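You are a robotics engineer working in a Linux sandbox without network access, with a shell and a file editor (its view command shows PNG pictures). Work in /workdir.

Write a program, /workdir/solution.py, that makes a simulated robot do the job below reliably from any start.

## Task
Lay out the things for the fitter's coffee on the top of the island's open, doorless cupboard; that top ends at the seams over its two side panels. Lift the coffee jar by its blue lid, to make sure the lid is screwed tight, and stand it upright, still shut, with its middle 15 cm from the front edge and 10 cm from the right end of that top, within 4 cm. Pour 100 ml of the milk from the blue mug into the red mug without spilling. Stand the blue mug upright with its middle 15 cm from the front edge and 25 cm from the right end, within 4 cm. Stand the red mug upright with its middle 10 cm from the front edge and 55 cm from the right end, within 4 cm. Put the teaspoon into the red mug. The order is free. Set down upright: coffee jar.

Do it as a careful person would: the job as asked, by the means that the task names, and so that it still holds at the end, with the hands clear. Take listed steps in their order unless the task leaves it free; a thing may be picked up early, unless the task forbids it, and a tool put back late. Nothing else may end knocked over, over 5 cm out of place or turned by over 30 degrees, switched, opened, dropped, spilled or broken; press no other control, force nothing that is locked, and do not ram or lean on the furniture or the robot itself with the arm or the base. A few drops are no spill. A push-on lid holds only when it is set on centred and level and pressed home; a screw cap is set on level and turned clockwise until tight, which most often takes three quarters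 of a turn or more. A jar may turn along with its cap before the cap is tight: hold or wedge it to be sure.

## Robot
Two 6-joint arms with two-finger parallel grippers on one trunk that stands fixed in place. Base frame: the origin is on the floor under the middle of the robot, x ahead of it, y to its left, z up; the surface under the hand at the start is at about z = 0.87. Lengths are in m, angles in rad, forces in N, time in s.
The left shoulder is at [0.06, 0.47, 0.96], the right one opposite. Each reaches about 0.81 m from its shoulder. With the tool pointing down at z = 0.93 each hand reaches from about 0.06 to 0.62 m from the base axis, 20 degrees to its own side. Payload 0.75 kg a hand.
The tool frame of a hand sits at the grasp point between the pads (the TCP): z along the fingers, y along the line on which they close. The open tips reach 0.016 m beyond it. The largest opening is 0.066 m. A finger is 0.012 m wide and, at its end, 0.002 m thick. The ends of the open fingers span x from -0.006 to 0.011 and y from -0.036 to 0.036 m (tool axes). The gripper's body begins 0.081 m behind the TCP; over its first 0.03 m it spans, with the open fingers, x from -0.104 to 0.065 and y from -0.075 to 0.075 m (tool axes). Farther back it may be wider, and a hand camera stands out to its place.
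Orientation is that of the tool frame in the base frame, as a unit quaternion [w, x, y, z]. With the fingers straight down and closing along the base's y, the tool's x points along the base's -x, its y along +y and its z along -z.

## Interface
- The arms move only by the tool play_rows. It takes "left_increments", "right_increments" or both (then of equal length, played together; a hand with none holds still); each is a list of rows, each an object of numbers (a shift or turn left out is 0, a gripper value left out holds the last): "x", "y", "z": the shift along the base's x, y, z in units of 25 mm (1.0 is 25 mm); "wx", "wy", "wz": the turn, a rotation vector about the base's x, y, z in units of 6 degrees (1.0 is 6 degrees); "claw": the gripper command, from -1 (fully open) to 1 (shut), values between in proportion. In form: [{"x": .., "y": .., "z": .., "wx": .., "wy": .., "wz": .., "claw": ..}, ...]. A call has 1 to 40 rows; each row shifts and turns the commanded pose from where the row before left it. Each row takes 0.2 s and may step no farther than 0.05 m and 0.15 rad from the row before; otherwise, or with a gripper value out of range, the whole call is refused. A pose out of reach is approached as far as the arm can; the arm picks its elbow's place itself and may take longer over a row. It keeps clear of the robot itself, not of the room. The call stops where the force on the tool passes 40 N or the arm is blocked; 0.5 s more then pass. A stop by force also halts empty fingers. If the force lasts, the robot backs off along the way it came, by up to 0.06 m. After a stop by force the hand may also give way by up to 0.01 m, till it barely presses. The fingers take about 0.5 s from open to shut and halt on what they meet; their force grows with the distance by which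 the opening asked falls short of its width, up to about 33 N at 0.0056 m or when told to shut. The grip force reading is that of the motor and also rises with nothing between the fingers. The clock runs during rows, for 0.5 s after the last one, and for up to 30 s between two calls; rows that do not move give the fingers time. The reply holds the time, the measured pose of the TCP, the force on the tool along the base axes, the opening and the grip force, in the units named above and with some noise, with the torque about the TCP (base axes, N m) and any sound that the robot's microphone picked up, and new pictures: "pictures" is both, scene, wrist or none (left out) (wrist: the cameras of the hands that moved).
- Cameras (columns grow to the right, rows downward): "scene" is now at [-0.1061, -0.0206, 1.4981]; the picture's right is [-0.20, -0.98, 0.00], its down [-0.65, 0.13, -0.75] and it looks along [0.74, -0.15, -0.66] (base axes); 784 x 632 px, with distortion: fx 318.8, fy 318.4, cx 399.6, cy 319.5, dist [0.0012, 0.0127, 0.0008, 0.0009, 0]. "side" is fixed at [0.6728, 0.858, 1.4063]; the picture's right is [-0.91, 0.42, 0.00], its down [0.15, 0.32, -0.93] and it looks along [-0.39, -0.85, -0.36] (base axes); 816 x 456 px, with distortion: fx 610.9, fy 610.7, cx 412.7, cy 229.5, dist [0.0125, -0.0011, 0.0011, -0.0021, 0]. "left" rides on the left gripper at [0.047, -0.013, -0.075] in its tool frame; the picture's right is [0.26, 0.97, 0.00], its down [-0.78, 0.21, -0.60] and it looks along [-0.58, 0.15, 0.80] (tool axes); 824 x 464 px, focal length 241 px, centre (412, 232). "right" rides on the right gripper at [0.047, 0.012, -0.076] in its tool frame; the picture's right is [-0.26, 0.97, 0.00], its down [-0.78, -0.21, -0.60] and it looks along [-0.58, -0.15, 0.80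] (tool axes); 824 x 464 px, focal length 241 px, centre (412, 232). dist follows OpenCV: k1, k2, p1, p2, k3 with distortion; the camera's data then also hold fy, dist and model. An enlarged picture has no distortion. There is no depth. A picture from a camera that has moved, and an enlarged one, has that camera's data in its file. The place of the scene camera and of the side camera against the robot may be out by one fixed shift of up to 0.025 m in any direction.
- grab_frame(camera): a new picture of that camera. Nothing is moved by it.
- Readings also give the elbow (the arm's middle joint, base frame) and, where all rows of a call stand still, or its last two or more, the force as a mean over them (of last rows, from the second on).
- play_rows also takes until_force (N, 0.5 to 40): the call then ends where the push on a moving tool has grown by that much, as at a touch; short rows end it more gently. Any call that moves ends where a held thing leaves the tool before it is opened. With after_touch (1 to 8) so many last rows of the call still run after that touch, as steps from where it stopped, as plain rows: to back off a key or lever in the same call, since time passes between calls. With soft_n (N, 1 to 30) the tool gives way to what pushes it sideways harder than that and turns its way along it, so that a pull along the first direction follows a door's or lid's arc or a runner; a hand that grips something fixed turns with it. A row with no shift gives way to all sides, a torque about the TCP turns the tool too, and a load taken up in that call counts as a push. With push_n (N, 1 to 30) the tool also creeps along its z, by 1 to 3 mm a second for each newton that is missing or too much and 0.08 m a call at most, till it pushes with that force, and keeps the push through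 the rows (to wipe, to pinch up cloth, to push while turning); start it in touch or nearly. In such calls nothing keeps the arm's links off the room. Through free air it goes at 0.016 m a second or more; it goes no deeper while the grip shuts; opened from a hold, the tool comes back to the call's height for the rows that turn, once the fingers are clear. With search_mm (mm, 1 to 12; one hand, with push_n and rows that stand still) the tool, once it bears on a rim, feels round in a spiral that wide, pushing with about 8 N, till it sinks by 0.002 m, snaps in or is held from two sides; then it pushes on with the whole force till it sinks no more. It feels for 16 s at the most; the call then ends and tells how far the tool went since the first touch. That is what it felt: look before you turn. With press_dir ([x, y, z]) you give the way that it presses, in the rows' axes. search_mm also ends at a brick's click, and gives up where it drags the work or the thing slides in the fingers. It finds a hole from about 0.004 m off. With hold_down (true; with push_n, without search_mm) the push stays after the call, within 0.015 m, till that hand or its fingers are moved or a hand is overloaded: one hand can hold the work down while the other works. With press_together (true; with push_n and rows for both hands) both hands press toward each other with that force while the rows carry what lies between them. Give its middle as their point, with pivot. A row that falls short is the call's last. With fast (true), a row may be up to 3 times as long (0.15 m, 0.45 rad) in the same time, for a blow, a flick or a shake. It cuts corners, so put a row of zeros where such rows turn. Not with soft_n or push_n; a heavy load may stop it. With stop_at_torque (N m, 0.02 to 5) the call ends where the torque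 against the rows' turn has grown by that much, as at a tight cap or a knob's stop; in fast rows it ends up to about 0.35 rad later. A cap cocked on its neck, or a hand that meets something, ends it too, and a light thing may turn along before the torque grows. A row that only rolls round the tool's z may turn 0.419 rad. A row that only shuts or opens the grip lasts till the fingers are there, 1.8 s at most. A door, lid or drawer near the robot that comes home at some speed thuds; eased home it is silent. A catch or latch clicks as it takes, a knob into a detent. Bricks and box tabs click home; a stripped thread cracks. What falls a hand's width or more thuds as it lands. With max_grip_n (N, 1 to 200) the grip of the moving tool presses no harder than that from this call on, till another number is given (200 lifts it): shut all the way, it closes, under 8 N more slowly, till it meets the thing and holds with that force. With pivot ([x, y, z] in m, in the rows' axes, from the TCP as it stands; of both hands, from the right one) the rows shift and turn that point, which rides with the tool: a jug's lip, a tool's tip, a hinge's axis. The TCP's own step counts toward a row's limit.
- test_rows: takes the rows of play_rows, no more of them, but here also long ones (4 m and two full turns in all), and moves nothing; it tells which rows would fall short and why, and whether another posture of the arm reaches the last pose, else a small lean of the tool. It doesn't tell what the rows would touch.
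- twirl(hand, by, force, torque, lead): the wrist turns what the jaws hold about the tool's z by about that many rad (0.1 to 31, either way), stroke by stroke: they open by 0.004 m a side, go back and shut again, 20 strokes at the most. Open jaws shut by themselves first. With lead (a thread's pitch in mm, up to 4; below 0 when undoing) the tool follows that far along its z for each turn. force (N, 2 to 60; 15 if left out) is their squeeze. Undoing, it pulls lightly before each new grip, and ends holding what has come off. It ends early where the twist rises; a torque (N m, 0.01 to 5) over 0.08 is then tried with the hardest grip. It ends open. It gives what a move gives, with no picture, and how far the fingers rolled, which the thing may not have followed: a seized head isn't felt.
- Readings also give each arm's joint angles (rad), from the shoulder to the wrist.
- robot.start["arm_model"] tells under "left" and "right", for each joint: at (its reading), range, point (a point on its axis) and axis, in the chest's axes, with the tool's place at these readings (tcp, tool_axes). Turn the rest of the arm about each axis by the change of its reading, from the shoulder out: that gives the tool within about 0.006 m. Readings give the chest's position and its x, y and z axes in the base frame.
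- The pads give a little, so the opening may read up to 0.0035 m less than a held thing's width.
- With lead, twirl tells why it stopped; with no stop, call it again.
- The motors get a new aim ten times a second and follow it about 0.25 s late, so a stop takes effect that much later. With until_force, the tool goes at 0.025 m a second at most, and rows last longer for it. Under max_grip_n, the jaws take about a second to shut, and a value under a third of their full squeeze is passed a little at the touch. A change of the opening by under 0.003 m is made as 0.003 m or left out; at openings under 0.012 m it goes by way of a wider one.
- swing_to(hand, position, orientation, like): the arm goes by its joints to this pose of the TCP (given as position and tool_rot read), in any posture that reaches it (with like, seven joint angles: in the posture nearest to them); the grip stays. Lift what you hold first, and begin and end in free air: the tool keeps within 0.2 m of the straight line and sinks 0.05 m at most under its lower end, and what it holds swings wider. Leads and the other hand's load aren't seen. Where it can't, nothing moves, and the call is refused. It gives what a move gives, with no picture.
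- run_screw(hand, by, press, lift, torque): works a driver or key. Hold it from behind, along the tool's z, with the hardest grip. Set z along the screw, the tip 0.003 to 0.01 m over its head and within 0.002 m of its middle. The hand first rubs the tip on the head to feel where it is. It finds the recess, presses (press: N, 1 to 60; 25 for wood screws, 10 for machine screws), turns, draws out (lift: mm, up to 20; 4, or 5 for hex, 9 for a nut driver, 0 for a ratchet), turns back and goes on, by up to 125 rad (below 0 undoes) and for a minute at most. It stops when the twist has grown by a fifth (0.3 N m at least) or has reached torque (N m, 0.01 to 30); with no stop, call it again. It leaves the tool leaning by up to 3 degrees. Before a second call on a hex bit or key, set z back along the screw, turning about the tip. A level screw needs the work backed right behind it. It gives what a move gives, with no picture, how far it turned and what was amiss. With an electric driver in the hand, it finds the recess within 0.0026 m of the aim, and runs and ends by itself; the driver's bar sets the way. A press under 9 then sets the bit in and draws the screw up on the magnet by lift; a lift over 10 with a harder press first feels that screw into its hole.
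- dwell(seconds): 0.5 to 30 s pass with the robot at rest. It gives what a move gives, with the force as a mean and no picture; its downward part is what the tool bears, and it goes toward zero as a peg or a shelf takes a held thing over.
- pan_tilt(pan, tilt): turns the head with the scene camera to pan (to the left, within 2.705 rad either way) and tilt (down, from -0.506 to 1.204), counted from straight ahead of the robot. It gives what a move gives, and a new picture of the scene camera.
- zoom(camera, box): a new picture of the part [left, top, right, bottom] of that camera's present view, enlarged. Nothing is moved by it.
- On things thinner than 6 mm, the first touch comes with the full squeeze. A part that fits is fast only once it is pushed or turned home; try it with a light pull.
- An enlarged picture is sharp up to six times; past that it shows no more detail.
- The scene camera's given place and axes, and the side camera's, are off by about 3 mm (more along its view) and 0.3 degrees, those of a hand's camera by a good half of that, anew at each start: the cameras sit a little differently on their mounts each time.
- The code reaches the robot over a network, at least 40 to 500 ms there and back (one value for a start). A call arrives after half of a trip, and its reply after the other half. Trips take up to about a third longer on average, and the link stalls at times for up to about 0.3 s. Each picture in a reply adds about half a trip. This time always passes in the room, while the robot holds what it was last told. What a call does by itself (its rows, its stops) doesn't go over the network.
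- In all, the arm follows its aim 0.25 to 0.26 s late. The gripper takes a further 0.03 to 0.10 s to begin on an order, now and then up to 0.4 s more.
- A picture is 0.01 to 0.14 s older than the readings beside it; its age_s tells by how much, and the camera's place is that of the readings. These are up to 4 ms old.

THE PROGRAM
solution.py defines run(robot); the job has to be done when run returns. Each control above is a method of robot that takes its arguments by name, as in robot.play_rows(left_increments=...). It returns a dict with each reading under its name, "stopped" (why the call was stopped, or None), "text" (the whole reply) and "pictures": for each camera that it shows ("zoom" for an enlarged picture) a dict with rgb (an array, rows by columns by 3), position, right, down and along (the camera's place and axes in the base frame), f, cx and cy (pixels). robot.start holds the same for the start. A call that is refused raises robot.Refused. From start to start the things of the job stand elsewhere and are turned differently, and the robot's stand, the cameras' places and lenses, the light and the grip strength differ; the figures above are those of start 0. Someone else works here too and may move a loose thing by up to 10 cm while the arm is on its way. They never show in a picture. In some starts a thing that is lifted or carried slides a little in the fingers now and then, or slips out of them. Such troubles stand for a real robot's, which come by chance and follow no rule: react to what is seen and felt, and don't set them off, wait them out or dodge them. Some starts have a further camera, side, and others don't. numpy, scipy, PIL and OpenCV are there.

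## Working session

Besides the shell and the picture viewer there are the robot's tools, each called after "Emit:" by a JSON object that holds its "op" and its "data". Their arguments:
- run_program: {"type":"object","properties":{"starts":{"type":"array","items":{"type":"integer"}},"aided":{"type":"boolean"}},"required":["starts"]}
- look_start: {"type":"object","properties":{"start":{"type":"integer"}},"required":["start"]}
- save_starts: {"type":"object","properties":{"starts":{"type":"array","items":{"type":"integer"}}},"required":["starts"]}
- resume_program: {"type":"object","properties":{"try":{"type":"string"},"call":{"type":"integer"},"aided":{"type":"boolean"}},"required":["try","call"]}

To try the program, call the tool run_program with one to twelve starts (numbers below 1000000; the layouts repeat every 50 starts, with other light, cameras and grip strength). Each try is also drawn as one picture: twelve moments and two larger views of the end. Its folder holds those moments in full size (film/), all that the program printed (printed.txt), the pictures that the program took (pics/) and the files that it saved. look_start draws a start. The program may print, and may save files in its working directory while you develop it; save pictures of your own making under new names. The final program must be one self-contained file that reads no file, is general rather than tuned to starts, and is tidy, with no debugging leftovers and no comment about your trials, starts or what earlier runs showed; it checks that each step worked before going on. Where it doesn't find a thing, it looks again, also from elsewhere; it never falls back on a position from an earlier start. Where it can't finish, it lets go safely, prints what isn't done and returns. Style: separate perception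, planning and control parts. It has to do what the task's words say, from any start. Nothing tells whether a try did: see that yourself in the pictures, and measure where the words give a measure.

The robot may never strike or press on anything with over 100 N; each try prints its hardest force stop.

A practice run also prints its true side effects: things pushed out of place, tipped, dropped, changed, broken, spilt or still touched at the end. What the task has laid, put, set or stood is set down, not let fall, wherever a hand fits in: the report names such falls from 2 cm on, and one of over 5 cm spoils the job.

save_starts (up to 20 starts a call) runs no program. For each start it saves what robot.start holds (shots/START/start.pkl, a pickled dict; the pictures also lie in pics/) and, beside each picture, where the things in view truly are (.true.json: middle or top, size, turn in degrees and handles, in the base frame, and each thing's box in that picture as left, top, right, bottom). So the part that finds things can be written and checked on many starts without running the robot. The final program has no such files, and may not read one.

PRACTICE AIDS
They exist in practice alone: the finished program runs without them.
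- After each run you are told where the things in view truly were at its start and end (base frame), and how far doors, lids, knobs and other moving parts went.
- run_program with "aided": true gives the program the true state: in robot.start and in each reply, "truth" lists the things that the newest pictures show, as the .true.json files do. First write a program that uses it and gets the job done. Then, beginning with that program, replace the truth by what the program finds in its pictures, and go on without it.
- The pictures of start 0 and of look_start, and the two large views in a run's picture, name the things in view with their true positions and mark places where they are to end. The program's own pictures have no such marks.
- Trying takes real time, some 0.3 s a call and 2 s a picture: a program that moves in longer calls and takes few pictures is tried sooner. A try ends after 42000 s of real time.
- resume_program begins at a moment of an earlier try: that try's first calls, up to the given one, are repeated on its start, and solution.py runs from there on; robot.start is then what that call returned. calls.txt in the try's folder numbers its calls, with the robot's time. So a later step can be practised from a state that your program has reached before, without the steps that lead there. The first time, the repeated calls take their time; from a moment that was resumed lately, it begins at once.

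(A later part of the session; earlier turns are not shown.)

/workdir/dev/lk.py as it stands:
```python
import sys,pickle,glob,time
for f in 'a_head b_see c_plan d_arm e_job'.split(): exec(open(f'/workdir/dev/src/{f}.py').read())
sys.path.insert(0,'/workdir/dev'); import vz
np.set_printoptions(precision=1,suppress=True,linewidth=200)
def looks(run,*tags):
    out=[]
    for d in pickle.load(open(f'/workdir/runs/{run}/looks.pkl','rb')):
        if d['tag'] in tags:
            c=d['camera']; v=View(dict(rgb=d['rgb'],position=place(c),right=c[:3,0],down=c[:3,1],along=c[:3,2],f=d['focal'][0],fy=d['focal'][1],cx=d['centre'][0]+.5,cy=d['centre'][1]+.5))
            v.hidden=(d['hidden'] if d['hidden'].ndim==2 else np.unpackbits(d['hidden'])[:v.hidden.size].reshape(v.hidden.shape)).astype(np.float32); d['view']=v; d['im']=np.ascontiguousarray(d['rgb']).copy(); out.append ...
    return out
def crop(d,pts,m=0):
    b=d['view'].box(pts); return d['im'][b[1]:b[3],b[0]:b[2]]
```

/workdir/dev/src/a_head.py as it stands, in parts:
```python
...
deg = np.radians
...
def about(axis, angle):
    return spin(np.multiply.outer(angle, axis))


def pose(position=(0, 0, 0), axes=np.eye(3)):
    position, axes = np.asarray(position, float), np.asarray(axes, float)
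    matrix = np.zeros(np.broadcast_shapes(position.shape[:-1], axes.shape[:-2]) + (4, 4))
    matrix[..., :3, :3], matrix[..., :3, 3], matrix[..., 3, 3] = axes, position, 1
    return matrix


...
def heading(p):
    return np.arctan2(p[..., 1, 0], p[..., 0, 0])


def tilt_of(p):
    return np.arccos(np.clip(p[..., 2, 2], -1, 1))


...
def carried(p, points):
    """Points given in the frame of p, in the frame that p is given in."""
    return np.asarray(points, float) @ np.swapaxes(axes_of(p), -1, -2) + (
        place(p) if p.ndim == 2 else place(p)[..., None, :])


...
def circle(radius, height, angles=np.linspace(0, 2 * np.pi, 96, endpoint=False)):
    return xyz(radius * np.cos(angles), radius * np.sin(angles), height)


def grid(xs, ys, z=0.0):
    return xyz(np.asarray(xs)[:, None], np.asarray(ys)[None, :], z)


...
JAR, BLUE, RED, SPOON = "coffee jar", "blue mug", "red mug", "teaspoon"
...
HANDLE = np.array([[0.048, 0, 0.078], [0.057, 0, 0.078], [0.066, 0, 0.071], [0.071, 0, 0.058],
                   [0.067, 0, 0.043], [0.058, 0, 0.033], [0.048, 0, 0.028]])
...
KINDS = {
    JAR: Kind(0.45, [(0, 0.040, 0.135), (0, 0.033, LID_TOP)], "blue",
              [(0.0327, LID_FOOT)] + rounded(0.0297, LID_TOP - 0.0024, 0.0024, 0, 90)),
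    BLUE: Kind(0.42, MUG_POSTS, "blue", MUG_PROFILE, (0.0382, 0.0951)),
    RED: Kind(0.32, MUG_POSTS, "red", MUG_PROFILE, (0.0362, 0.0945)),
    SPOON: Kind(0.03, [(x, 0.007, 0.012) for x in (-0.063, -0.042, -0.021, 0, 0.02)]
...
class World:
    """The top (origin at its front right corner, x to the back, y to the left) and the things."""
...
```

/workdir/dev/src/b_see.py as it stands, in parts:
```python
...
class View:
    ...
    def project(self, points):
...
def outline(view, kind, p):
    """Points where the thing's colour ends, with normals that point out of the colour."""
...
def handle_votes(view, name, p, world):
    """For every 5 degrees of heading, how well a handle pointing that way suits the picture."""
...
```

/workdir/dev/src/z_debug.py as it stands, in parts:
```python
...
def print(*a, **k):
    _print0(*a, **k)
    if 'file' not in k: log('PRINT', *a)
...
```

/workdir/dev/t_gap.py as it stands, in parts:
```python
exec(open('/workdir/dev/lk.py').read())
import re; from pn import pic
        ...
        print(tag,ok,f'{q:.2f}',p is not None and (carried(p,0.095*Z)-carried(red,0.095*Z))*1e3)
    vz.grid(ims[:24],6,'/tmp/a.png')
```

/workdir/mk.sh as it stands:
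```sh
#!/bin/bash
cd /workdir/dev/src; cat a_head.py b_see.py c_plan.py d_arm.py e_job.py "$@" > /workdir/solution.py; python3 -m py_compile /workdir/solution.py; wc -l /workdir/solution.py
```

```bash
cd /workdir; cat dev/src/d_arm.py
```

```text
# ======================================================================================
# Control
# ======================================================================================

SHIFT_UNIT, TURN_UNIT = 0.025, deg(6)
GRIP_WIDTHS = {JAR: (0.059, 0.0655), BLUE: (0.0015, 0.016), RED: (0.0015, 0.016), SPOON: (0.0006, 0.012)}
SPOON_ON_ITS_SIDE = 0.0045  # a narrower grip has the handle by its faces, not by its edges
JOINT_STIFFNESS = np.array([43, 265, 227, 78, 37, 10.4])


class Arm:
    """Moves one arm, allowing for its soft joints and their friction, and works its camera."""

    def __init__(self, robot, side):
        self.robot, self.side, self.limb = robot, side, Limb(side)
        self.hand, self.trail = Hand(self.limb), None  # the way that the load has been carried
        self.note(robot.start)
        self.command = self.q - np.mean(self.slack(self.q), 0)
        view = View(robot.start["pictures"][side])
        self.mount = find_mount(view, np.linalg.inv(self.read) @ view.camera)

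    def note(self, reply):
        w, x, y, z = reply[self.side + "_tool_rot"]
        self.read = pose(reply[self.side + "_position"], Rotation.from_quat([x, y, z, w]).as_matrix())
        self.q = self.limb.inverse(self.read)[0]
        self.width, self.force = reply[self.side + "_grip_width"], reply[self.side + "_force"]

    @property
    def tool(self):
        return self.limb.as_true(self.read)

    @property
    def load(self):
        return self.hand.thing_at(self.tool)

    def grips(self):
        """Whether the fingers stand as wide as the thing that they should hold."""
        least, most = GRIP_WIDTHS[self.hand.name]
        return least < self.width < most

    def slack(self, q):
        """The least and the most by which each joint comes to rest beyond its command."""
        tools = self.limb.forward(np.vstack([q, q + 1e-4 * np.eye(6)]))[1]
        weight = 9.8 * KINDS[self.hand.name].mass if self.hand.holding else 0
        sag = weight * (tools[0, 2, 3] - tools[1:, 2, 3]) / 1e-4 / JOINT_STIFFNESS
        reach = norm((place(tools[0]) - HAND * tools[0, :3, 2] - self.limb.shoulder)[:2])
        return (np.array([-3, -1, -3, -3, -3, -3]) * 1e-3 + np.minimum(1.6 * sag, 0.3 * sag),
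                np.array([3, 80 * reach, 16, 3, 3, 3]) * 1e-3 + np.maximum(1.6 * sag, 0.3 * sag))

    def play(self, rows):
        for first in range(0, len(rows), 40):
            try:
                reply = self.robot.play_rows(**{self.side + "_increments": rows[first:first + 40]})
            except self.robot.Refused as refusal:
                reply = {**self.robot.dwell(seconds=0.5), "stopped": refusal}
            self.note(reply)
            if reply["stopped"]:
                self.command = self.q - np.mean(self.slack(self.q), 0)
                if self.hand.holding and not self.grips():
                    raise Slip(f"the {self.hand.name} slipped out of the fingers")
                raise Halt(f"the {self.side} arm stopped: {reply['stopped']}")

    def send(self, commands, opening=None):
        """Play joint commands, the first of which is the present one."""
        corners, rows = self.limb.forward(np.array(commands))[1], []
        for start, end in zip(corners, corners[1:]):
            stages = np.concatenate([start[None], line(start, end, 0.048, 0.145)])
            steps = np.c_[np.diff(place(stages), axis=0) / SHIFT_UNIT,
                          turn_between(stages[:-1], stages[1:]) / TURN_UNIT]
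            rows += [dict(zip(("x", "y", "z", "wx", "wy", "wz"), map(float, step))) for step in steps]
        if opening is not None:
            rows[0]["claw"] = 1 - opening / 0.033
        self.command = commands[-1]
        self.play(rows)

    def follow(self, path, opening=None):
        """Each joint's command leads by its slack on the side toward which it moves."""
        low, high = self.slack(self.q)
        beyond = np.clip(self.q - self.command, low, high)
        commands, share, passed = [self.q - beyond], (beyond - low) / (high - low), self.q
        for q in self.limb.joints(self.limb.drawn_into_reach(path)):
            moves = abs(q - passed) > 0.001
            share, passed = np.where(moves, q < passed, share), np.where(moves, q, passed)
            low, high = self.slack(q)
            commands.append(q - low - share * (high - low))
        self.send(commands, opening)

    def move(self, target, step=0.01, within=None, opening=None):
        """Go straight to a pose, and make up for what is missed till the tool is that near along its axes."""
        self.follow(line(self.tool, target, step, 0.08), opening)
        for _ in range(0 if within is None else 4):
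            before = place(self.tool)
            if norm((before - place(target)) @ axes_of(target) / within) < 1:
                break
            self.follow(target[None])
            if norm(place(self.tool) - place(target)) > 0.007 and norm(place(self.tool) - before) < 0.002:
                raise Trouble(f"the {self.side} hand is held up")

    def retrace(self):
        """Take the load back the way it came."""
        apart = norm(place(self.trail) - place(self.tool)) + 0.1 * norm(turn_between(self.tool, self.trail))
        self.follow(self.trail[np.argmin(apart)::-1])

    def touch_down(self, expected):
        """Lower the tool till it stays behind its command, and ease the push; it should touch that far down."""
        start, height, way = self.limb.forward(self.command)[1], place(self.read)[2], 0.0
        for stage in (max(expected, 0) + 0.001,) + (0.003,) * 12:
            stages = line(shifted(start, -way * Z), shifted(start, -(way + stage) * Z), 0.003)
            self.send([self.command, *self.limb.inverse(stages)[0]])
            way += stage
            gone = height - place(self.read)[2]
            if way - gone > (0.002 if self.force[2] > 25 else 0.005):
                break
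        else:
            raise Trouble("nothing was felt under the hand")
        for push in (0.002, 0, -0.002, -0.004):
            self.send([self.command, self.limb.inverse(shifted(start, -(gone + push) * Z))[0]])
            if self.force[2] < 15:
                break

    def relax(self):
        """Take the push off the tool, so that it doesn't jump when the fingers move."""
        self.send([self.command, self.q - np.mean(self.slack(self.q), 0)])

    def set_fingers(self, opening):
        self.play([{"claw": 1 - opening / 0.033}, {}, {}])

    def look(self, points):
        """An enlarged picture from the hand's camera of these points."""
        whole = View(self.robot.start["pictures"][self.side])
        whole.camera = self.tool @ self.mount
        view = View(self.robot.zoom(camera=self.side, box=whole.box(points))["pictures"]["zoom"])
        view.camera = whole.camera
        finger = FINGER + (self.width / 2 - 0.0331) * Y
        for side in (1, -1):
            view.hide(carried(self.tool, finger * (1, side, 1)), 0.001 * view.scale(place(self.tool)))
        return view

    def hide_in(self, view):
        """Mark what the arm and its load cover in a picture from the head."""
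        elbow = self.limb.forward(self.q)[0] - self.limb.offset
        wrist = place(self.tool) - HAND * self.tool[:3, 2]
        for *centre, radius in np.vstack([replace(self.hand, holding=False).sweeps(self.tool[None]),
                                          balls(np.linspace(elbow, self.limb.shoulder, 6), 0.055),
                                          balls(np.linspace(elbow, (elbow + wrist) / 2, 4), 0.062)]):
            if (centre - place(view.camera)) @ view.camera[:3, 2] > 0.05:
                pixel = tuple(int(v) for v in view.project(centre))
                cv2.circle(view.hidden, pixel, int((radius + 0.008) * view.scale(centre)), 1, -1)
        if self.hand.holding:
            view.hide(around(self.hand.name, self.load, 0.01))

    def correct(self, seen, known):
        """What the hand found at the first pose truly is at the second."""
        self.limb.learn(self.read, known @ np.linalg.inv(seen) @ self.tool)


class Head:
    """Works the scene camera."""

    def __init__(self, robot):
        self.robot, self.too_high, self.whole = robot, 0.0, None

    def aim(self, pan, tilt):
        self.whole = self.view_of(self.robot.pan_tilt(pan=pan, tilt=tilt)["pictures"]["scene"])

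    def look(self, points):
        return self.view_of(self.robot.zoom(camera="scene", box=self.whole.box(points))["pictures"]["zoom"])

    def view_of(self, picture):
        view = View(picture)
        view.camera = shifted(view.camera, -self.too_high * Z)
        return view
```

```bash
cd /workdir; ./mk.sh z_debug.py; md5sum solution.py
```

```text
2332 /workdir/solution.py
bd6d4f1750b616e17565ac70d5c8f8ae  solution.py
```

Emit:
{"op": "run_program", "data": {"starts": [36,37,40], "aided": true}}

```text
start 36: the program ran to its end; ended at 939 s after 528 calls; force stops 0; side effects: none; picture: runs/042_start36/film.png
truly, at the start (base frame, m): coffee jar middle [0.475, -0.287, 0.951], turned -1.0 degrees; island open cupboard top top [0.4, -0.125, 0.87], turned -90.0 degrees; mug middle [0.37, 0.104, 0.917], turned 173.0 degrees; mug middle [0.414, -0.062, 0.917], turned -63.0 degrees; teaspoon middle [0.344, -0.219, 0.877], turned -161.0 degrees; lid middle [0.475, -0.287, 1.023], turned -1.0 degrees; tool battery middle [0.536, 0.398, 0.908], turned -86.0 degrees; battery two release catch middle [0.542, 0.341, 0.908], turned to -0.0 degrees (shut 0.0, open 12.0); last cleat screw middle [0.57, 0.59, 0.926], slid to 0.0 (shut 0.0, open 0.018); middle cleat screw middle [0.57, 0.71, 0.926], slid to 0.0 (shut 0.0, open 0.018)
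truly, at the end (base frame, m): coffee jar middle [0.402, -0.353, 0.951], turned 4.0 degrees; island open cupboard top top [0.4, -0.125, 0.87], turned -90.0 degrees; mug middle [0.412, -0.21, 0.917], turned -96.0 degrees; mug middle [0.348, 0.104, 0.917], turned 137.0 degrees; teaspoon middle [0.377, 0.101, 0.939], turned -153.0 degrees; lid middle [0.402, -0.353, 1.023], turned 4.0 degrees; tool battery middle [0.536, 0.398, 0.908], turned -86.0 degrees; battery two release catch middle [0.542, 0.341, 0.908], turned to -0.0 degrees (shut 0.0, open 12.0); long spirit level middle [0.599, -0.562, 0.898], turned 92.0 degrees; middle cleat screw middle [0.57, 0.71, 0.926], slid to 0.0 (shut 0.0, open 0.018)
truly, parts that move: battery two release catch turns from 0 (shut) to 12 (open) degrees: -0 at the start, -0 to -0 on the way, -0 at the end; last cleat screw slides from 0 (shut) to 18 (open) mm: 0 at the start, 0 to 0 on the way, 0 at the end; middle cleat screw slides from 0 (shut) to 18 (open) mm: 0 at the start, 0 to 0 on the way, 0 at the end; cordless drill trigger slides from 0 (shut) to 9 (open) mm: -0 at the start, -0 to -0 on the way, -0 at the end; cordless drill chuck turns from 0 (shut) to 360 (open) degrees: -0 at the start, -0 to -0 on the way, -0 at the end
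While standing the red mug in its place: something was moved.
While standing the red mug in its place: something was moved.
While standing the red mug in its place: something was moved.
While laying the spoon ready: the teaspoon is not where it was seen.
While pouring the milk: the blue mug's handle is not where it was seen.
While pouring the milk: the blue mug's handle is not where it was seen.
While pouring the milk: the blue mug has slid in the fingers and has to be taken anew.
While pouring the milk: the blue mug has slid in the fingers and has to be taken anew.
While putting the spoon into the red mug: the blue mug's handle is not where it was seen.
The coffee things are laid out.

start 37: the program ran to its end; ended at 501 s after 293 calls; force stops 0; side effects: none; picture: runs/042_start37/film.png
truly, at the start (base frame, m): coffee jar middle [0.461, 0.014, 0.951], turned 99.0 degrees; island open cupboard top top [0.35, -0.025, 0.87], turned -90.0 degrees; mug middle [0.284, 0.231, 0.917], turned -169.0 degrees; mug middle [0.318, 0.064, 0.917], turned 179.0 degrees; teaspoon middle [0.298, -0.062, 0.877], turned -43.0 degrees; lid middle [0.461, 0.014, 1.023], turned 99.0 degrees; long spirit level middle [0.549, -0.461, 0.898], turned 92.0 degrees
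truly, at the end (base frame, m): coffee jar middle [0.356, -0.252, 0.951], turned 48.0 degrees; island open cupboard top top [0.35, -0.025, 0.87], turned -90.0 degrees; mug middle [0.357, -0.114, 0.917], turned -91.0 degrees; mug middle [0.3, 0.202, 0.917], turned 160.0 degrees; teaspoon middle [0.319, 0.173, 0.941], turned 116.0 degrees; lid middle [0.356, -0.252, 1.023], turned 48.0 degrees; tool battery middle [0.486, 0.498, 0.908], turned -86.0 degrees; battery two release catch middle [0.492, 0.441, 0.908], turned to -0.0 degrees (shut 0.0, open 12.0); last cleat screw middle [0.52, 0.69, 0.926], slid to 0.0 (shut 0.0, open 0.018); long spirit level middle [0.549, -0.461, 0.898], turned 92.0 degrees; cordless drill trigger middle [0.614, 0.491, 0.902], slid to -0.0 (shut 0.0, open 0.009); cordless drill middle [0.602, 0.519, 0.903], turned -86.0 degrees
truly, parts that move: battery two release catch turns from 0 (shut) to 12 (open) degrees: -0 at the start, -0 to -0 on the way, -0 at the end; last cleat screw slides from 0 (shut) to 18 (open) mm: 0 at the start, 0 to 0 on the way, 0 at the end; cordless drill trigger slides from 0 (shut) to 9 (open) mm: -0 at the start, -0 to -0 on the way, -0 at the end; cordless drill chuck turns from 0 (shut) to 360 (open) degrees: -0 at the start, -0 to -0 on the way, -0 at the end; cordless drill direction switch slides from 0 (shut) to 14 (open) mm: 0 at the start, 0 to 0 on the way, 0 at the end
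While lifting the jar and standing it in its place: no way was found to handle the coffee jar.
While lifting the jar and standing it in its place: no way was found to handle the coffee jar.
While lifting the jar and standing it in its place: no way was found to handle the coffee jar.
While putting the spoon into the red mug: the teaspoon may have been moved.
The coffee things are laid out.

start 40: the program ran to its end; ended at 447 s after 272 calls; force stops 0; side effects: none; picture: runs/042_start40/film.png
truly, at the start (base frame, m): coffee jar middle [0.552, -0.176, 0.951], turned 5.0 degrees; island open cupboard top top [0.45, -0.025, 0.87], turned -90.0 degrees; mug middle [0.407, 0.203, 0.917], turned -134.0 degrees; mug middle [0.421, 0.068, 0.917], turned 179.0 degrees; teaspoon middle [0.405, -0.083, 0.877], turned -46.0 degrees; lid middle [0.552, -0.176, 1.023], turned 5.0 degrees
truly, at the end (base frame, m): coffee jar middle [0.456, -0.254, 0.951], turned 5.0 degrees; island open cupboard top top [0.45, -0.025, 0.87], turned -90.0 degrees; mug middle [0.456, -0.113, 0.917], turned -90.0 degrees; mug middle [0.399, 0.2, 0.917], turned 161.0 degrees; teaspoon middle [0.418, 0.175, 0.94], turned 104.0 degrees; lid middle [0.456, -0.254, 1.023], turned 5.0 degrees; tool battery middle [0.586, 0.498, 0.908], turned -86.0 degrees; battery two release catch middle [0.592, 0.441, 0.908], turned to -0.0 degrees (shut 0.0, open 12.0)
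truly, parts that move: battery two release catch turns from 0 (shut) to 12 (open) degrees: -0 at the start, -0 to -0 on the way, -0 at the end; cordless drill trigger slides from 0 (shut) to 9 (open) mm: -0 at the start, -0 to -0 on the way, -0 at the end; cordless drill chuck turns from 0 (shut) to 360 (open) degrees: -0 at the start, -0 to -0 on the way, -0 at the end; last cleat screw slides from 0 (shut) to 18 (open) mm: 0 at the start, 0 to 0 on the way, 0 at the end
While putting the spoon into the red mug: the spoon's bowl can't be seen under the fingers.
The coffee things are laid out.
```

```bash
cd /workdir; ./mk.sh; md5sum solution.py
```

```text
2214 /workdir/solution.py
89556824461024196325c4c9cdc09b86  solution.py
```

```bash
cd /workdir; md5sum solution.py; grep -n "PLAN\|MOVED\|PRINT\|survey\|GAUGE\|FULL" runs/042_start36/log.txt | cut -c1-200
```

```text
89556824461024196325c4c9cdc09b86  solution.py
2:[5 t7] survey coffee[217 163]0 blue[129 557]170 red[149 407]-65 teaspoon[ 81 234]-160
3:[5 t7] PLAN right coffee jar Put lean 9 az -60 end [144. 100.]
23:[41 t53] survey blue[129 557]170 red[149 407]-65 teaspoon[ 81 234]-160 coffee[148  98]0
24:[41 t53] PLAN right blue mug Put lean 35 az 117 end [ 58. 330.]
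25:[43 t63] MOVED blue[129 557]170 red[149 407]-65 teaspoon[ 82 220]-178 coffee[148  98]0
26:[43 t63] PRINT While standing the red mug in its place: something was moved.
28:[45 t72] survey blue[129 557]170 red[149 407]-65 teaspoon[ 81 234]-160 coffee[148  98]0
29:[45 t72] PLAN right blue mug Put lean 35 az 125 end [ 58. 330.]
30:[47 t82] MOVED blue[129 557]170 red[149 407]-65 teaspoon[ 82 220]-178 coffee[148  98]0
31:[47 t82] PRINT While standing the red mug in its place: something was moved.
33:[49 t92] survey blue[129 557]170 red[149 407]-65 teaspoon[ 81 234]-160 coffee[148  98]0
34:[49 t92] PLAN right blue mug Put lean 35 az 117 end [ 58. 330.]
35:[51 t102] MOVED blue[129 557]170 red[149 407]-65 teaspoon[ 82 221]-177 coffee[148  98]0
36:[51 t102] PRINT While standing the red mug in its place: something was moved.
38:[53 t111] survey blue[129 557]170 red[149 407]-65 teaspoon[ 81 234]-160 coffee[148  98]0
39:[53 t111] PLAN right teaspoon Put lean 15 az 180 end [ 75. 210.]
41:[60 t126] PRINT While laying the spoon ready: the teaspoon is not where it was seen.
43:[65 t138] survey blue[129 557]170 red[149 407]-65 teaspoon[130 186]-169 coffee[148  98]0
44:[66 t138] survey blue[129 557]170 red[149 407]-65 teaspoon[130 185]-169 coffee[148  98]0
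45:[66 t138] PLAN right blue mug Put lean 35 az 125 end [ 58. 330.]
47:[69 t151] PRINT While pouring the milk: the blue mug's handle is not where it was seen.
49:[71 t161] survey blue[129 557]10 red[149 407]-65 teaspoon[130 186]-169 coffee[148  98]0
50:[71 t161] PLAN left blue mug Put lean 0 az 125 end [211. 590.]
52:[74 t170] PRINT While pouring the milk: the blue mug's handle is not where it was seen.
54:[76 t177] survey blue[129 557]170 red[149 407]-65 teaspoon[130 185]-169 coffee[148  98]0
55:[76 t177] PLAN left blue mug Put lean 0 az -125 end [211. 590.]
63:[98 t215] survey red[149 407]-65 teaspoon[130 186]-169 coffee[148  98]0 blue[212 593]-105
64:[98 t215] PLAN left red mug Put lean 28 az -114 end [ 89.2 541.8]
73:[122 t257] survey teaspoon[130 186]-169 coffee[148  98]0 blue[212 593]-100 red[ 97 536]60
77:[126 t269] GAUGE all 154.41845058110854 blue 154.41845058110854 red 0.0
78:[127 t269] survey teaspoon[130 185]-169 coffee[148  98]0 blue[212 593]-105 red[ 97 536]60
79:[127 t269] PLAN left blue mug Pour lean 0 az -115 end 70.0
84:[140 t288] PRINT While pouring the milk: the blue mug has slid in the fingers and has to be taken anew.
88:[155 t309] survey teaspoon[130 186]-169 coffee[148  98]0 red[ 97 536]55 blue[239 595]-90
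92:[159 t320] GAUGE all 154.89672817398457 blue 154.89672817398457 red 0.0
93:[160 t320] survey teaspoon[130 186]-169 coffee[148  98]0 red[ 97 536]60 blue[239 595]-90
94:[160 t320] PLAN left blue mug Pour lean 0 az -115 end 70.0
101:[173 t340] PRINT While pouring the milk: the blue mug has slid in the fingers and has to be taken anew.
105:[191 t364] survey teaspoon[130 185]-169 coffee[148  98]0 red[ 97 536]60 blue[221 588]-125
106:[191 t364] PLAN left red mug Put lean 0 az 95 end [ 58. 590.]
114:[216 t414] survey teaspoon[130 186]-169 coffee[148  98]0 blue[221 588]-125 red[ 56 593]55
115:[216 t414] PLAN left blue mug Put lean 10 az -117 end [ 75. 430.]
123:[237 t452] survey teaspoon[130 185]-169 coffee[148  98]0 red[ 56 593]55 blue[ 77 433]-160
124:[237 t452] PLAN right blue mug Put lean 0 az 95 end [148.8 258.2]
132:[262 t492] survey teaspoon[126 178]-178 coffee[148  98]0 red[ 56 593]55 blue[153 254]-125
133:[262 t492] PLAN left red mug Put lean 0 az -95 end [ 96.5 540.8]
142:[286 t530] survey teaspoon[126 178]-178 coffee[148  98]0 blue[153 254]-125 red[104 546]135
146:[290 t541] GAUGE all 154.89672817398457 blue 154.89672817398457 red 0.0
147:[291 t541] survey teaspoon[126 178]-178 coffee[148  98]0 blue[153 254]-120 red[104 546]135
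148:[291 t541] PLAN right blue mug Put lean 0 az -80 end [ 58. 450.]
156:[316 t582] survey teaspoon[129 186]-169 coffee[148  98]0 red[104 546]135 blue[ 57 448]-65
157:[316 t582] PLAN left blue mug Pour lean 0 az -115 end 70.0
167:[335 t615]  FULL want 73.7 read 73.7 seen 71.4 q 0.81 d [-4.2 -2.2  3.6] [74, 0]
173:[348 t640] survey teaspoon[130 185]-169 coffee[148  98]0 red[104 546]135 blue[ 62 452]-80
180:[356 t663] GAUGE all 154.89672817398457 blue 54.89672817398457 red 100.0
181:[357 t663] survey teaspoon[130 185]-169 coffee[148  98]0 red[104 546]135 blue[ 62 452]-80
182:[357 t663] PLAN right blue mug Put lean 0 az -80 end [146.5 259.2]
190:[379 t700] survey teaspoon[126 178]-178 coffee[148  98]0 red[104 546]135 blue[155 257]-110
191:[379 t700] PLAN right coffee jar Put lean 9 az 105 end [ 75. 350.]
209:[407 t742] survey teaspoon[124 183]-172 red[104 547]135 blue[155 258]65 coffee[ 72 348]0
210:[407 t742] PLAN right blue mug Put lean 10 az -78 end [177. 330.]
212:[410 t751] PRINT While putting the spoon into the red mug: the blue mug's handle is not where it was seen.
214:[412 t758] survey teaspoon[125 178]-179 red[104 546]135 blue[155 257]-110 coffee[ 72 348]0
215:[412 t758] PLAN right blue mug Put lean 10 az 87 end [177. 330.]
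223:[434 t797] survey teaspoon[129 186]-169 red[104 547]135 coffee[ 72 348]0 blue[183 329]-120
224:[434 t797] PLAN right teaspoon Dip lean 0 az 180 end [30. 74.]
240:[470 t863] survey red[104 546]135 coffee[ 72 348]0 blue[183 329]-120 teaspoon[104 546]20
241:[470 t863] PLAN right coffee jar Put lean 9 az -45 end [144. 100.]
259:[505 t906] survey red[104 546]135 blue[181 329]-120 teaspoon[104 546]20 coffee[144  97]0
260:[505 t906] PLAN right blue mug Put lean 0 az 65 end [144.  259.5]
269:[528 t939] survey red[104 546]135 teaspoon[104 546]20 coffee[144  98]0 blue[154 260]-95
270:[528 t939] PRINT The coffee things are laid out.
```

```bash
cd /workdir; grep -n "PLAN\|MOVED\|PRINT\|survey\|GAUGE\|FULL" runs/042_start37/log.txt | cut -c1-200; grep -n "GAUGE\|FULL\|PRINT" runs/042_start40/log.txt | cut -c1-200
```

```text
2:[5 t8] survey coffee[249 368]-0 blue[ 89 588]-170 red[123 417]180 teaspoon[ 82 291]-42
3:[5 t8] PRINT While lifting the jar and standing it in its place: no way was found to handle the coffee jar.
5:[6 t8] survey coffee[249 368]-0 blue[ 89 588]-170 red[123 417]-180 teaspoon[ 82 291]-42
6:[6 t8] PRINT While lifting the jar and standing it in its place: no way was found to handle the coffee jar.
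8:[7 t8] survey coffee[249 368]-0 blue[ 89 588]-170 red[123 417]-180 teaspoon[ 82 291]-42
9:[7 t8] PRINT While lifting the jar and standing it in its place: no way was found to handle the coffee jar.
11:[8 t8] survey coffee[249 368]-0 blue[ 89 588]-170 red[123 417]180 teaspoon[ 82 291]-42
12:[8 t8] PLAN left blue mug Put lean 0 az -125 end [211. 570.]
20:[33 t51] survey coffee[249 368]-0 red[123 417]180 teaspoon[ 82 291]-42 blue[209 572]-100
21:[33 t51] PLAN left red mug Put lean 0 az -70 end [103.2 547.5]
29:[57 t89] survey coffee[249 368]-0 teaspoon[ 82 291]-42 blue[209 573]-100 red[104 549]160
30:[57 t89] PLAN left teaspoon Put lean 15 az 180 end [109. 390.]
39:[83 t133] survey coffee[249 368]-0 blue[209 573]-100 red[104 549]160 teaspoon[114 389]-21
43:[87 t144] GAUGE all 136.29676856092 blue 136.29676856092 red 0.0
44:[88 t144] survey coffee[249 368]-0 blue[209 573]-100 red[104 549]160 teaspoon[115 388]-21
45:[88 t144] PLAN left blue mug Pour lean 0 az 80 end 70.0
55:[107 t175]  FULL want 78.0 read 78.7 seen 77.8 q 0.62 d [-9.3 -5.7  5.9] [80, 0]
62:[131 t228] survey coffee[249 368]-0 red[103 549]160 teaspoon[112 391]-22 blue[ 66 333]80
69:[139 t248] GAUGE all 136.29676856092 blue 30.63472465122149 red 105.6620439096985
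70:[149 t271] survey coffee[249 368]-0 red[103 549]160 teaspoon[118 390]-22 blue[ 65 333]80
71:[149 t271] PLAN right blue mug Put lean 0 az 70 end [144.  259.5]
80:[174 t314] survey coffee[249 368]-0 red[103 549]160 teaspoon[114 388]-21 blue[144 257]-90
81:[174 t314] PLAN left coffee jar Put lean 32 az 135 end [ 75. 330.]
99:[209 t367] survey red[103 549]160 teaspoon[115 388]-21 blue[144 257]60 coffee[ 72 330]-0
100:[209 t367] PLAN right coffee jar Put lean 9 az 60 end [144. 100.]
119:[243 t414] survey red[103 549]160 teaspoon[114 388]-21 blue[144 257]-90 coffee[144 100]0
120:[243 t414] PLAN left teaspoon Dip lean 15 az 180 end [270.  74.]
122:[248 t426] PRINT While putting the spoon into the red mug: the teaspoon may have been moved.
124:[253 t436] survey red[103 549]160 teaspoon[198 356]-21 blue[144 257]-90 coffee[144 100]0
125:[253 t436] PLAN left teaspoon Dip lean 30 az 180 end [285.  74.]
141:[293 t501] survey red[103 549]160 blue[144 257]-90 coffee[144 100]0 teaspoon[103 549]-75
142:[293 t501] PRINT The coffee things are laid out.
57:[120 t191] GAUGE all 146.29865298290542 blue 146.29865298290542 red 0.0
69:[140 t224]  FULL want 75.6 read 76.3 seen 75.6 q 0.69 d [-1.3 -0.5 -0.4] [75, 0]
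82:[162 t271] GAUGE all 146.29865298290542 blue 45.83886941550418 red 100.45978356740125
105:[213 t349] PRINT While putting the spoon into the red mug: the spoon's bowl can't be seen under the fingers.
129:[272 t446] PRINT The coffee things are laid out.
```

```bash
cd /workdir; cat > /tmp/h.py <<'E'
exec(open('/workdir/dev/lk.py').read())
L=looks('042_start36','trouble','glance')
print([(d['tag'],d['n']) for d in L])
ims=[]
for d in L:
    if d['n'] in (43,69,74,410,60):
        if d['tag']=='trouble' and d['n']==43: continue
        im=d['im'].copy(); im[d['view'].hidden>0]=(im[d['view'].hidden>0]*0.6+np.array([0,60,0])).astype(np.uint8)
        cv2.putText(im,f"{d['tag']} {d['n']}",(10,40),0,1.2,(255,255,0),3); ims.append(im)
vz.grid(ims,3,'/tmp/a.png',420)
E
python3 /tmp/h.py; sed -n 45,53p runs/042_start36/log.txt
```

```text
[('glance', 43), ('trouble', 43), ('glance', 47), ('trouble', 47), ('glance', 51), ('trouble', 51), ('trouble', 60), ('trouble', 69), ('trouble', 74), ('trouble', 140), ('trouble', 173), ('trouble', 410)]
[66 t138] PLAN right blue mug Put lean 35 az 125 end [ 58. 330.]
[69 t151]  sight blue 0.83 off [-15.5  10.5   2.6] slant [-0.1 -0.6  0. ] head 10
[69 t151] PRINT While pouring the milk: the blue mug's handle is not where it was seen.
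[69 t151] RECOVER [(None, False, 0.066), (None, False, 0.066)] fit 0.83
[71 t161] survey blue[129 557]10 red[149 407]-65 teaspoon[130 186]-169 coffee[148  98]0
[71 t161] PLAN left blue mug Put lean 0 az 125 end [211. 590.]
[74 t170]  sight blue 0.98 off [-14.9   3.8   1.2] slant [-1.8 -0.3  0. ] head 170
[74 t170] PRINT While pouring the milk: the blue mug's handle is not where it was seen.
[74 t170] RECOVER [(None, False, 0.066), (None, False, 0.066)] fit 0.98
```

View /tmp/a.png

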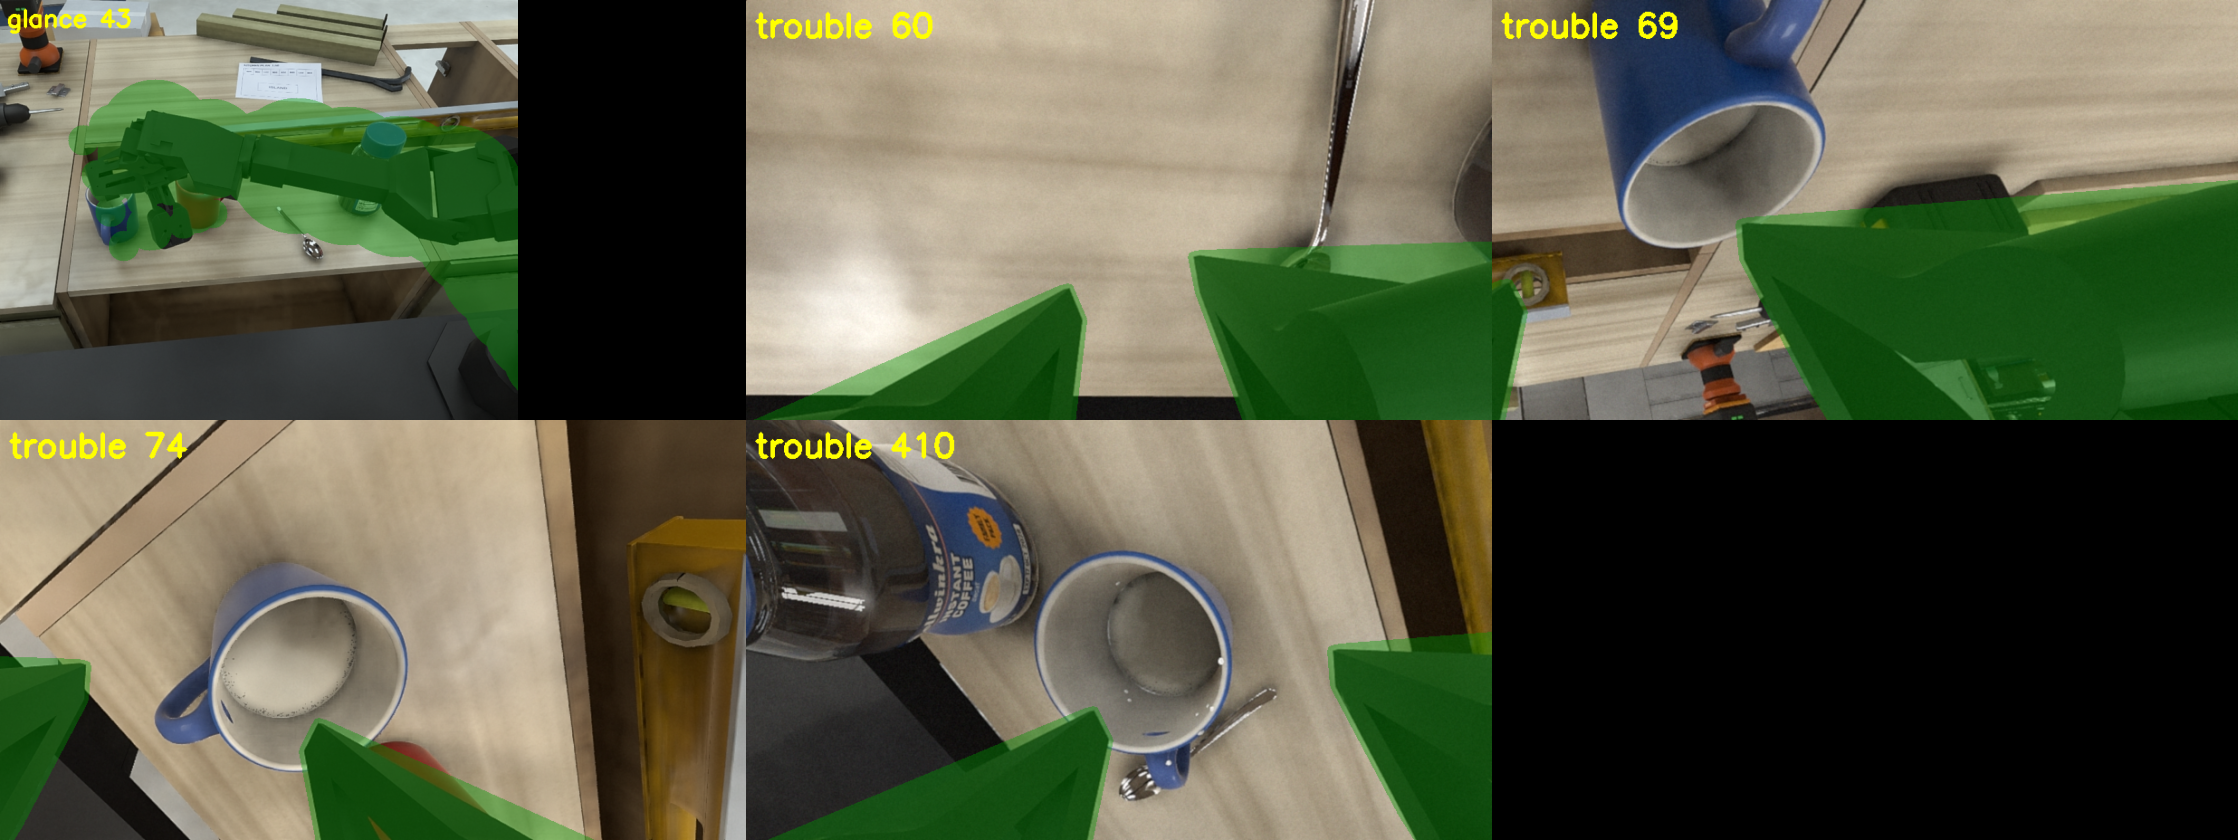

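```bash
cd /workdir; cat > /tmp/h.py <<'E'
exec(open('/workdir/dev/lk.py').read())
L=looks('042_start36','trouble')
ims=[]
for d in L:
    if d['n'] in (69,74,410):
        v,p=d['view'],d['p']; im=d['im'].copy()
        votes=handle_votes(v,BLUE,p,World(np.eye(4),{}))
        print(d['n'],'tilt',np.degrees(tilt_of(p)),'best',5*np.argmax(votes)); print(votes)
        pts,_=outline(v,KINDS[BLUE],p)
        for u in v.project(pts): cv2.circle(im,tuple(u.astype(int)),2,(255,255,0),-1)
        for a,c in((173,(0,255,0)),(10,(255,0,0))):
            f=p@pose(axes=about(Z,deg(a)-heading(p)))
            for u in v.project(carried(f,HANDLE)): cv2.circle(im,tuple(u.astype(int)),4,c,-1)
        ims.append(im)
vz.grid(ims[:2],2,'/tmp/a.png',420)
E
python3 /tmp/h.py
```

```text
69 tilt 1.4088411977662505 best 170
[ 0.   0.   0.   0.   0.   0.   0.   0.   0.   0.   0.   0.   0.   0.   0.  -0.5 -1.  -3.  -4.  -5.  -5.  -5.  -4.8 -4.  -4.  -4.  -3.  -3.  -2.  -2.  -2.  -2.  -1.   0.5  1.9 -0.3 -0.3 -0.3 -0.3
 -0.3 -0.3 -0.5 -0.2  0.2 -0.6 -0.8 -1.6 -1.6 -3.8 -5.8 -6.6 -7.  -7.  -7.  -7.  -7.  -7.  -7.  -7.  -7.  -7.  -7.  -7.  -6.5 -5.  -5.  -4.  -3.  -2.  -1.   0.   0. ]
74 tilt 1.7875294281157335 best 170
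[-7.  -7.  -7.  -7.  -7.  -7.  -7.  -7.  -7.  -7.  -7.  -7.  -7.  -7.  -7.  -6.3 -6.3 -6.3 -6.3 -6.3 -6.3 -7.  -7.  -7.  -7.  -7.  -7.  -7.  -7.  -4.  -4.  -1.1 -4.   3.  11.6 11.1  2.5  0.5  0.
 -4.9 -4.5 -4.5 -4.5 -4.  -3.5 -3.  -3.  -3.  -3.  -3.   0.   0.   0.   0.   0.   0.   0.   0.  -2.5 -3.  -3.  -3.  -3.  -4.  -4.5 -4.5 -4.5 -5.  -5.5 -6.  -6.  -6. ]
410 tilt 0.14418187351388248 best 250
[-7.  -7.  -7.  -7.  -7.  -7.  -7.  -7.  -7.  -7.  -7.  -7.  -7.  -7.  -7.  -7.  -7.  -6.3 -6.3 -6.1 -5.1 -6.  -4.5 -0.8 -0.7 -4.  -5.  -5.  -4.5 -4.5 -4.5 -4.  -4.  -3.5 -3.5 -3.5 -3.5 -3.5  0.
  0.   0.   0.   0.   0.  -1.  -4.  -4.  -1.6 -0.8  4.3  7.3  4.3 -2.1 -2.  -6.  -6.  -6.  -5.5 -6.3 -6.3 -7.  -7.  -7.  -7.  -7.  -7.  -7.  -7.  -7.  -7.  -7.  -7. ]
```

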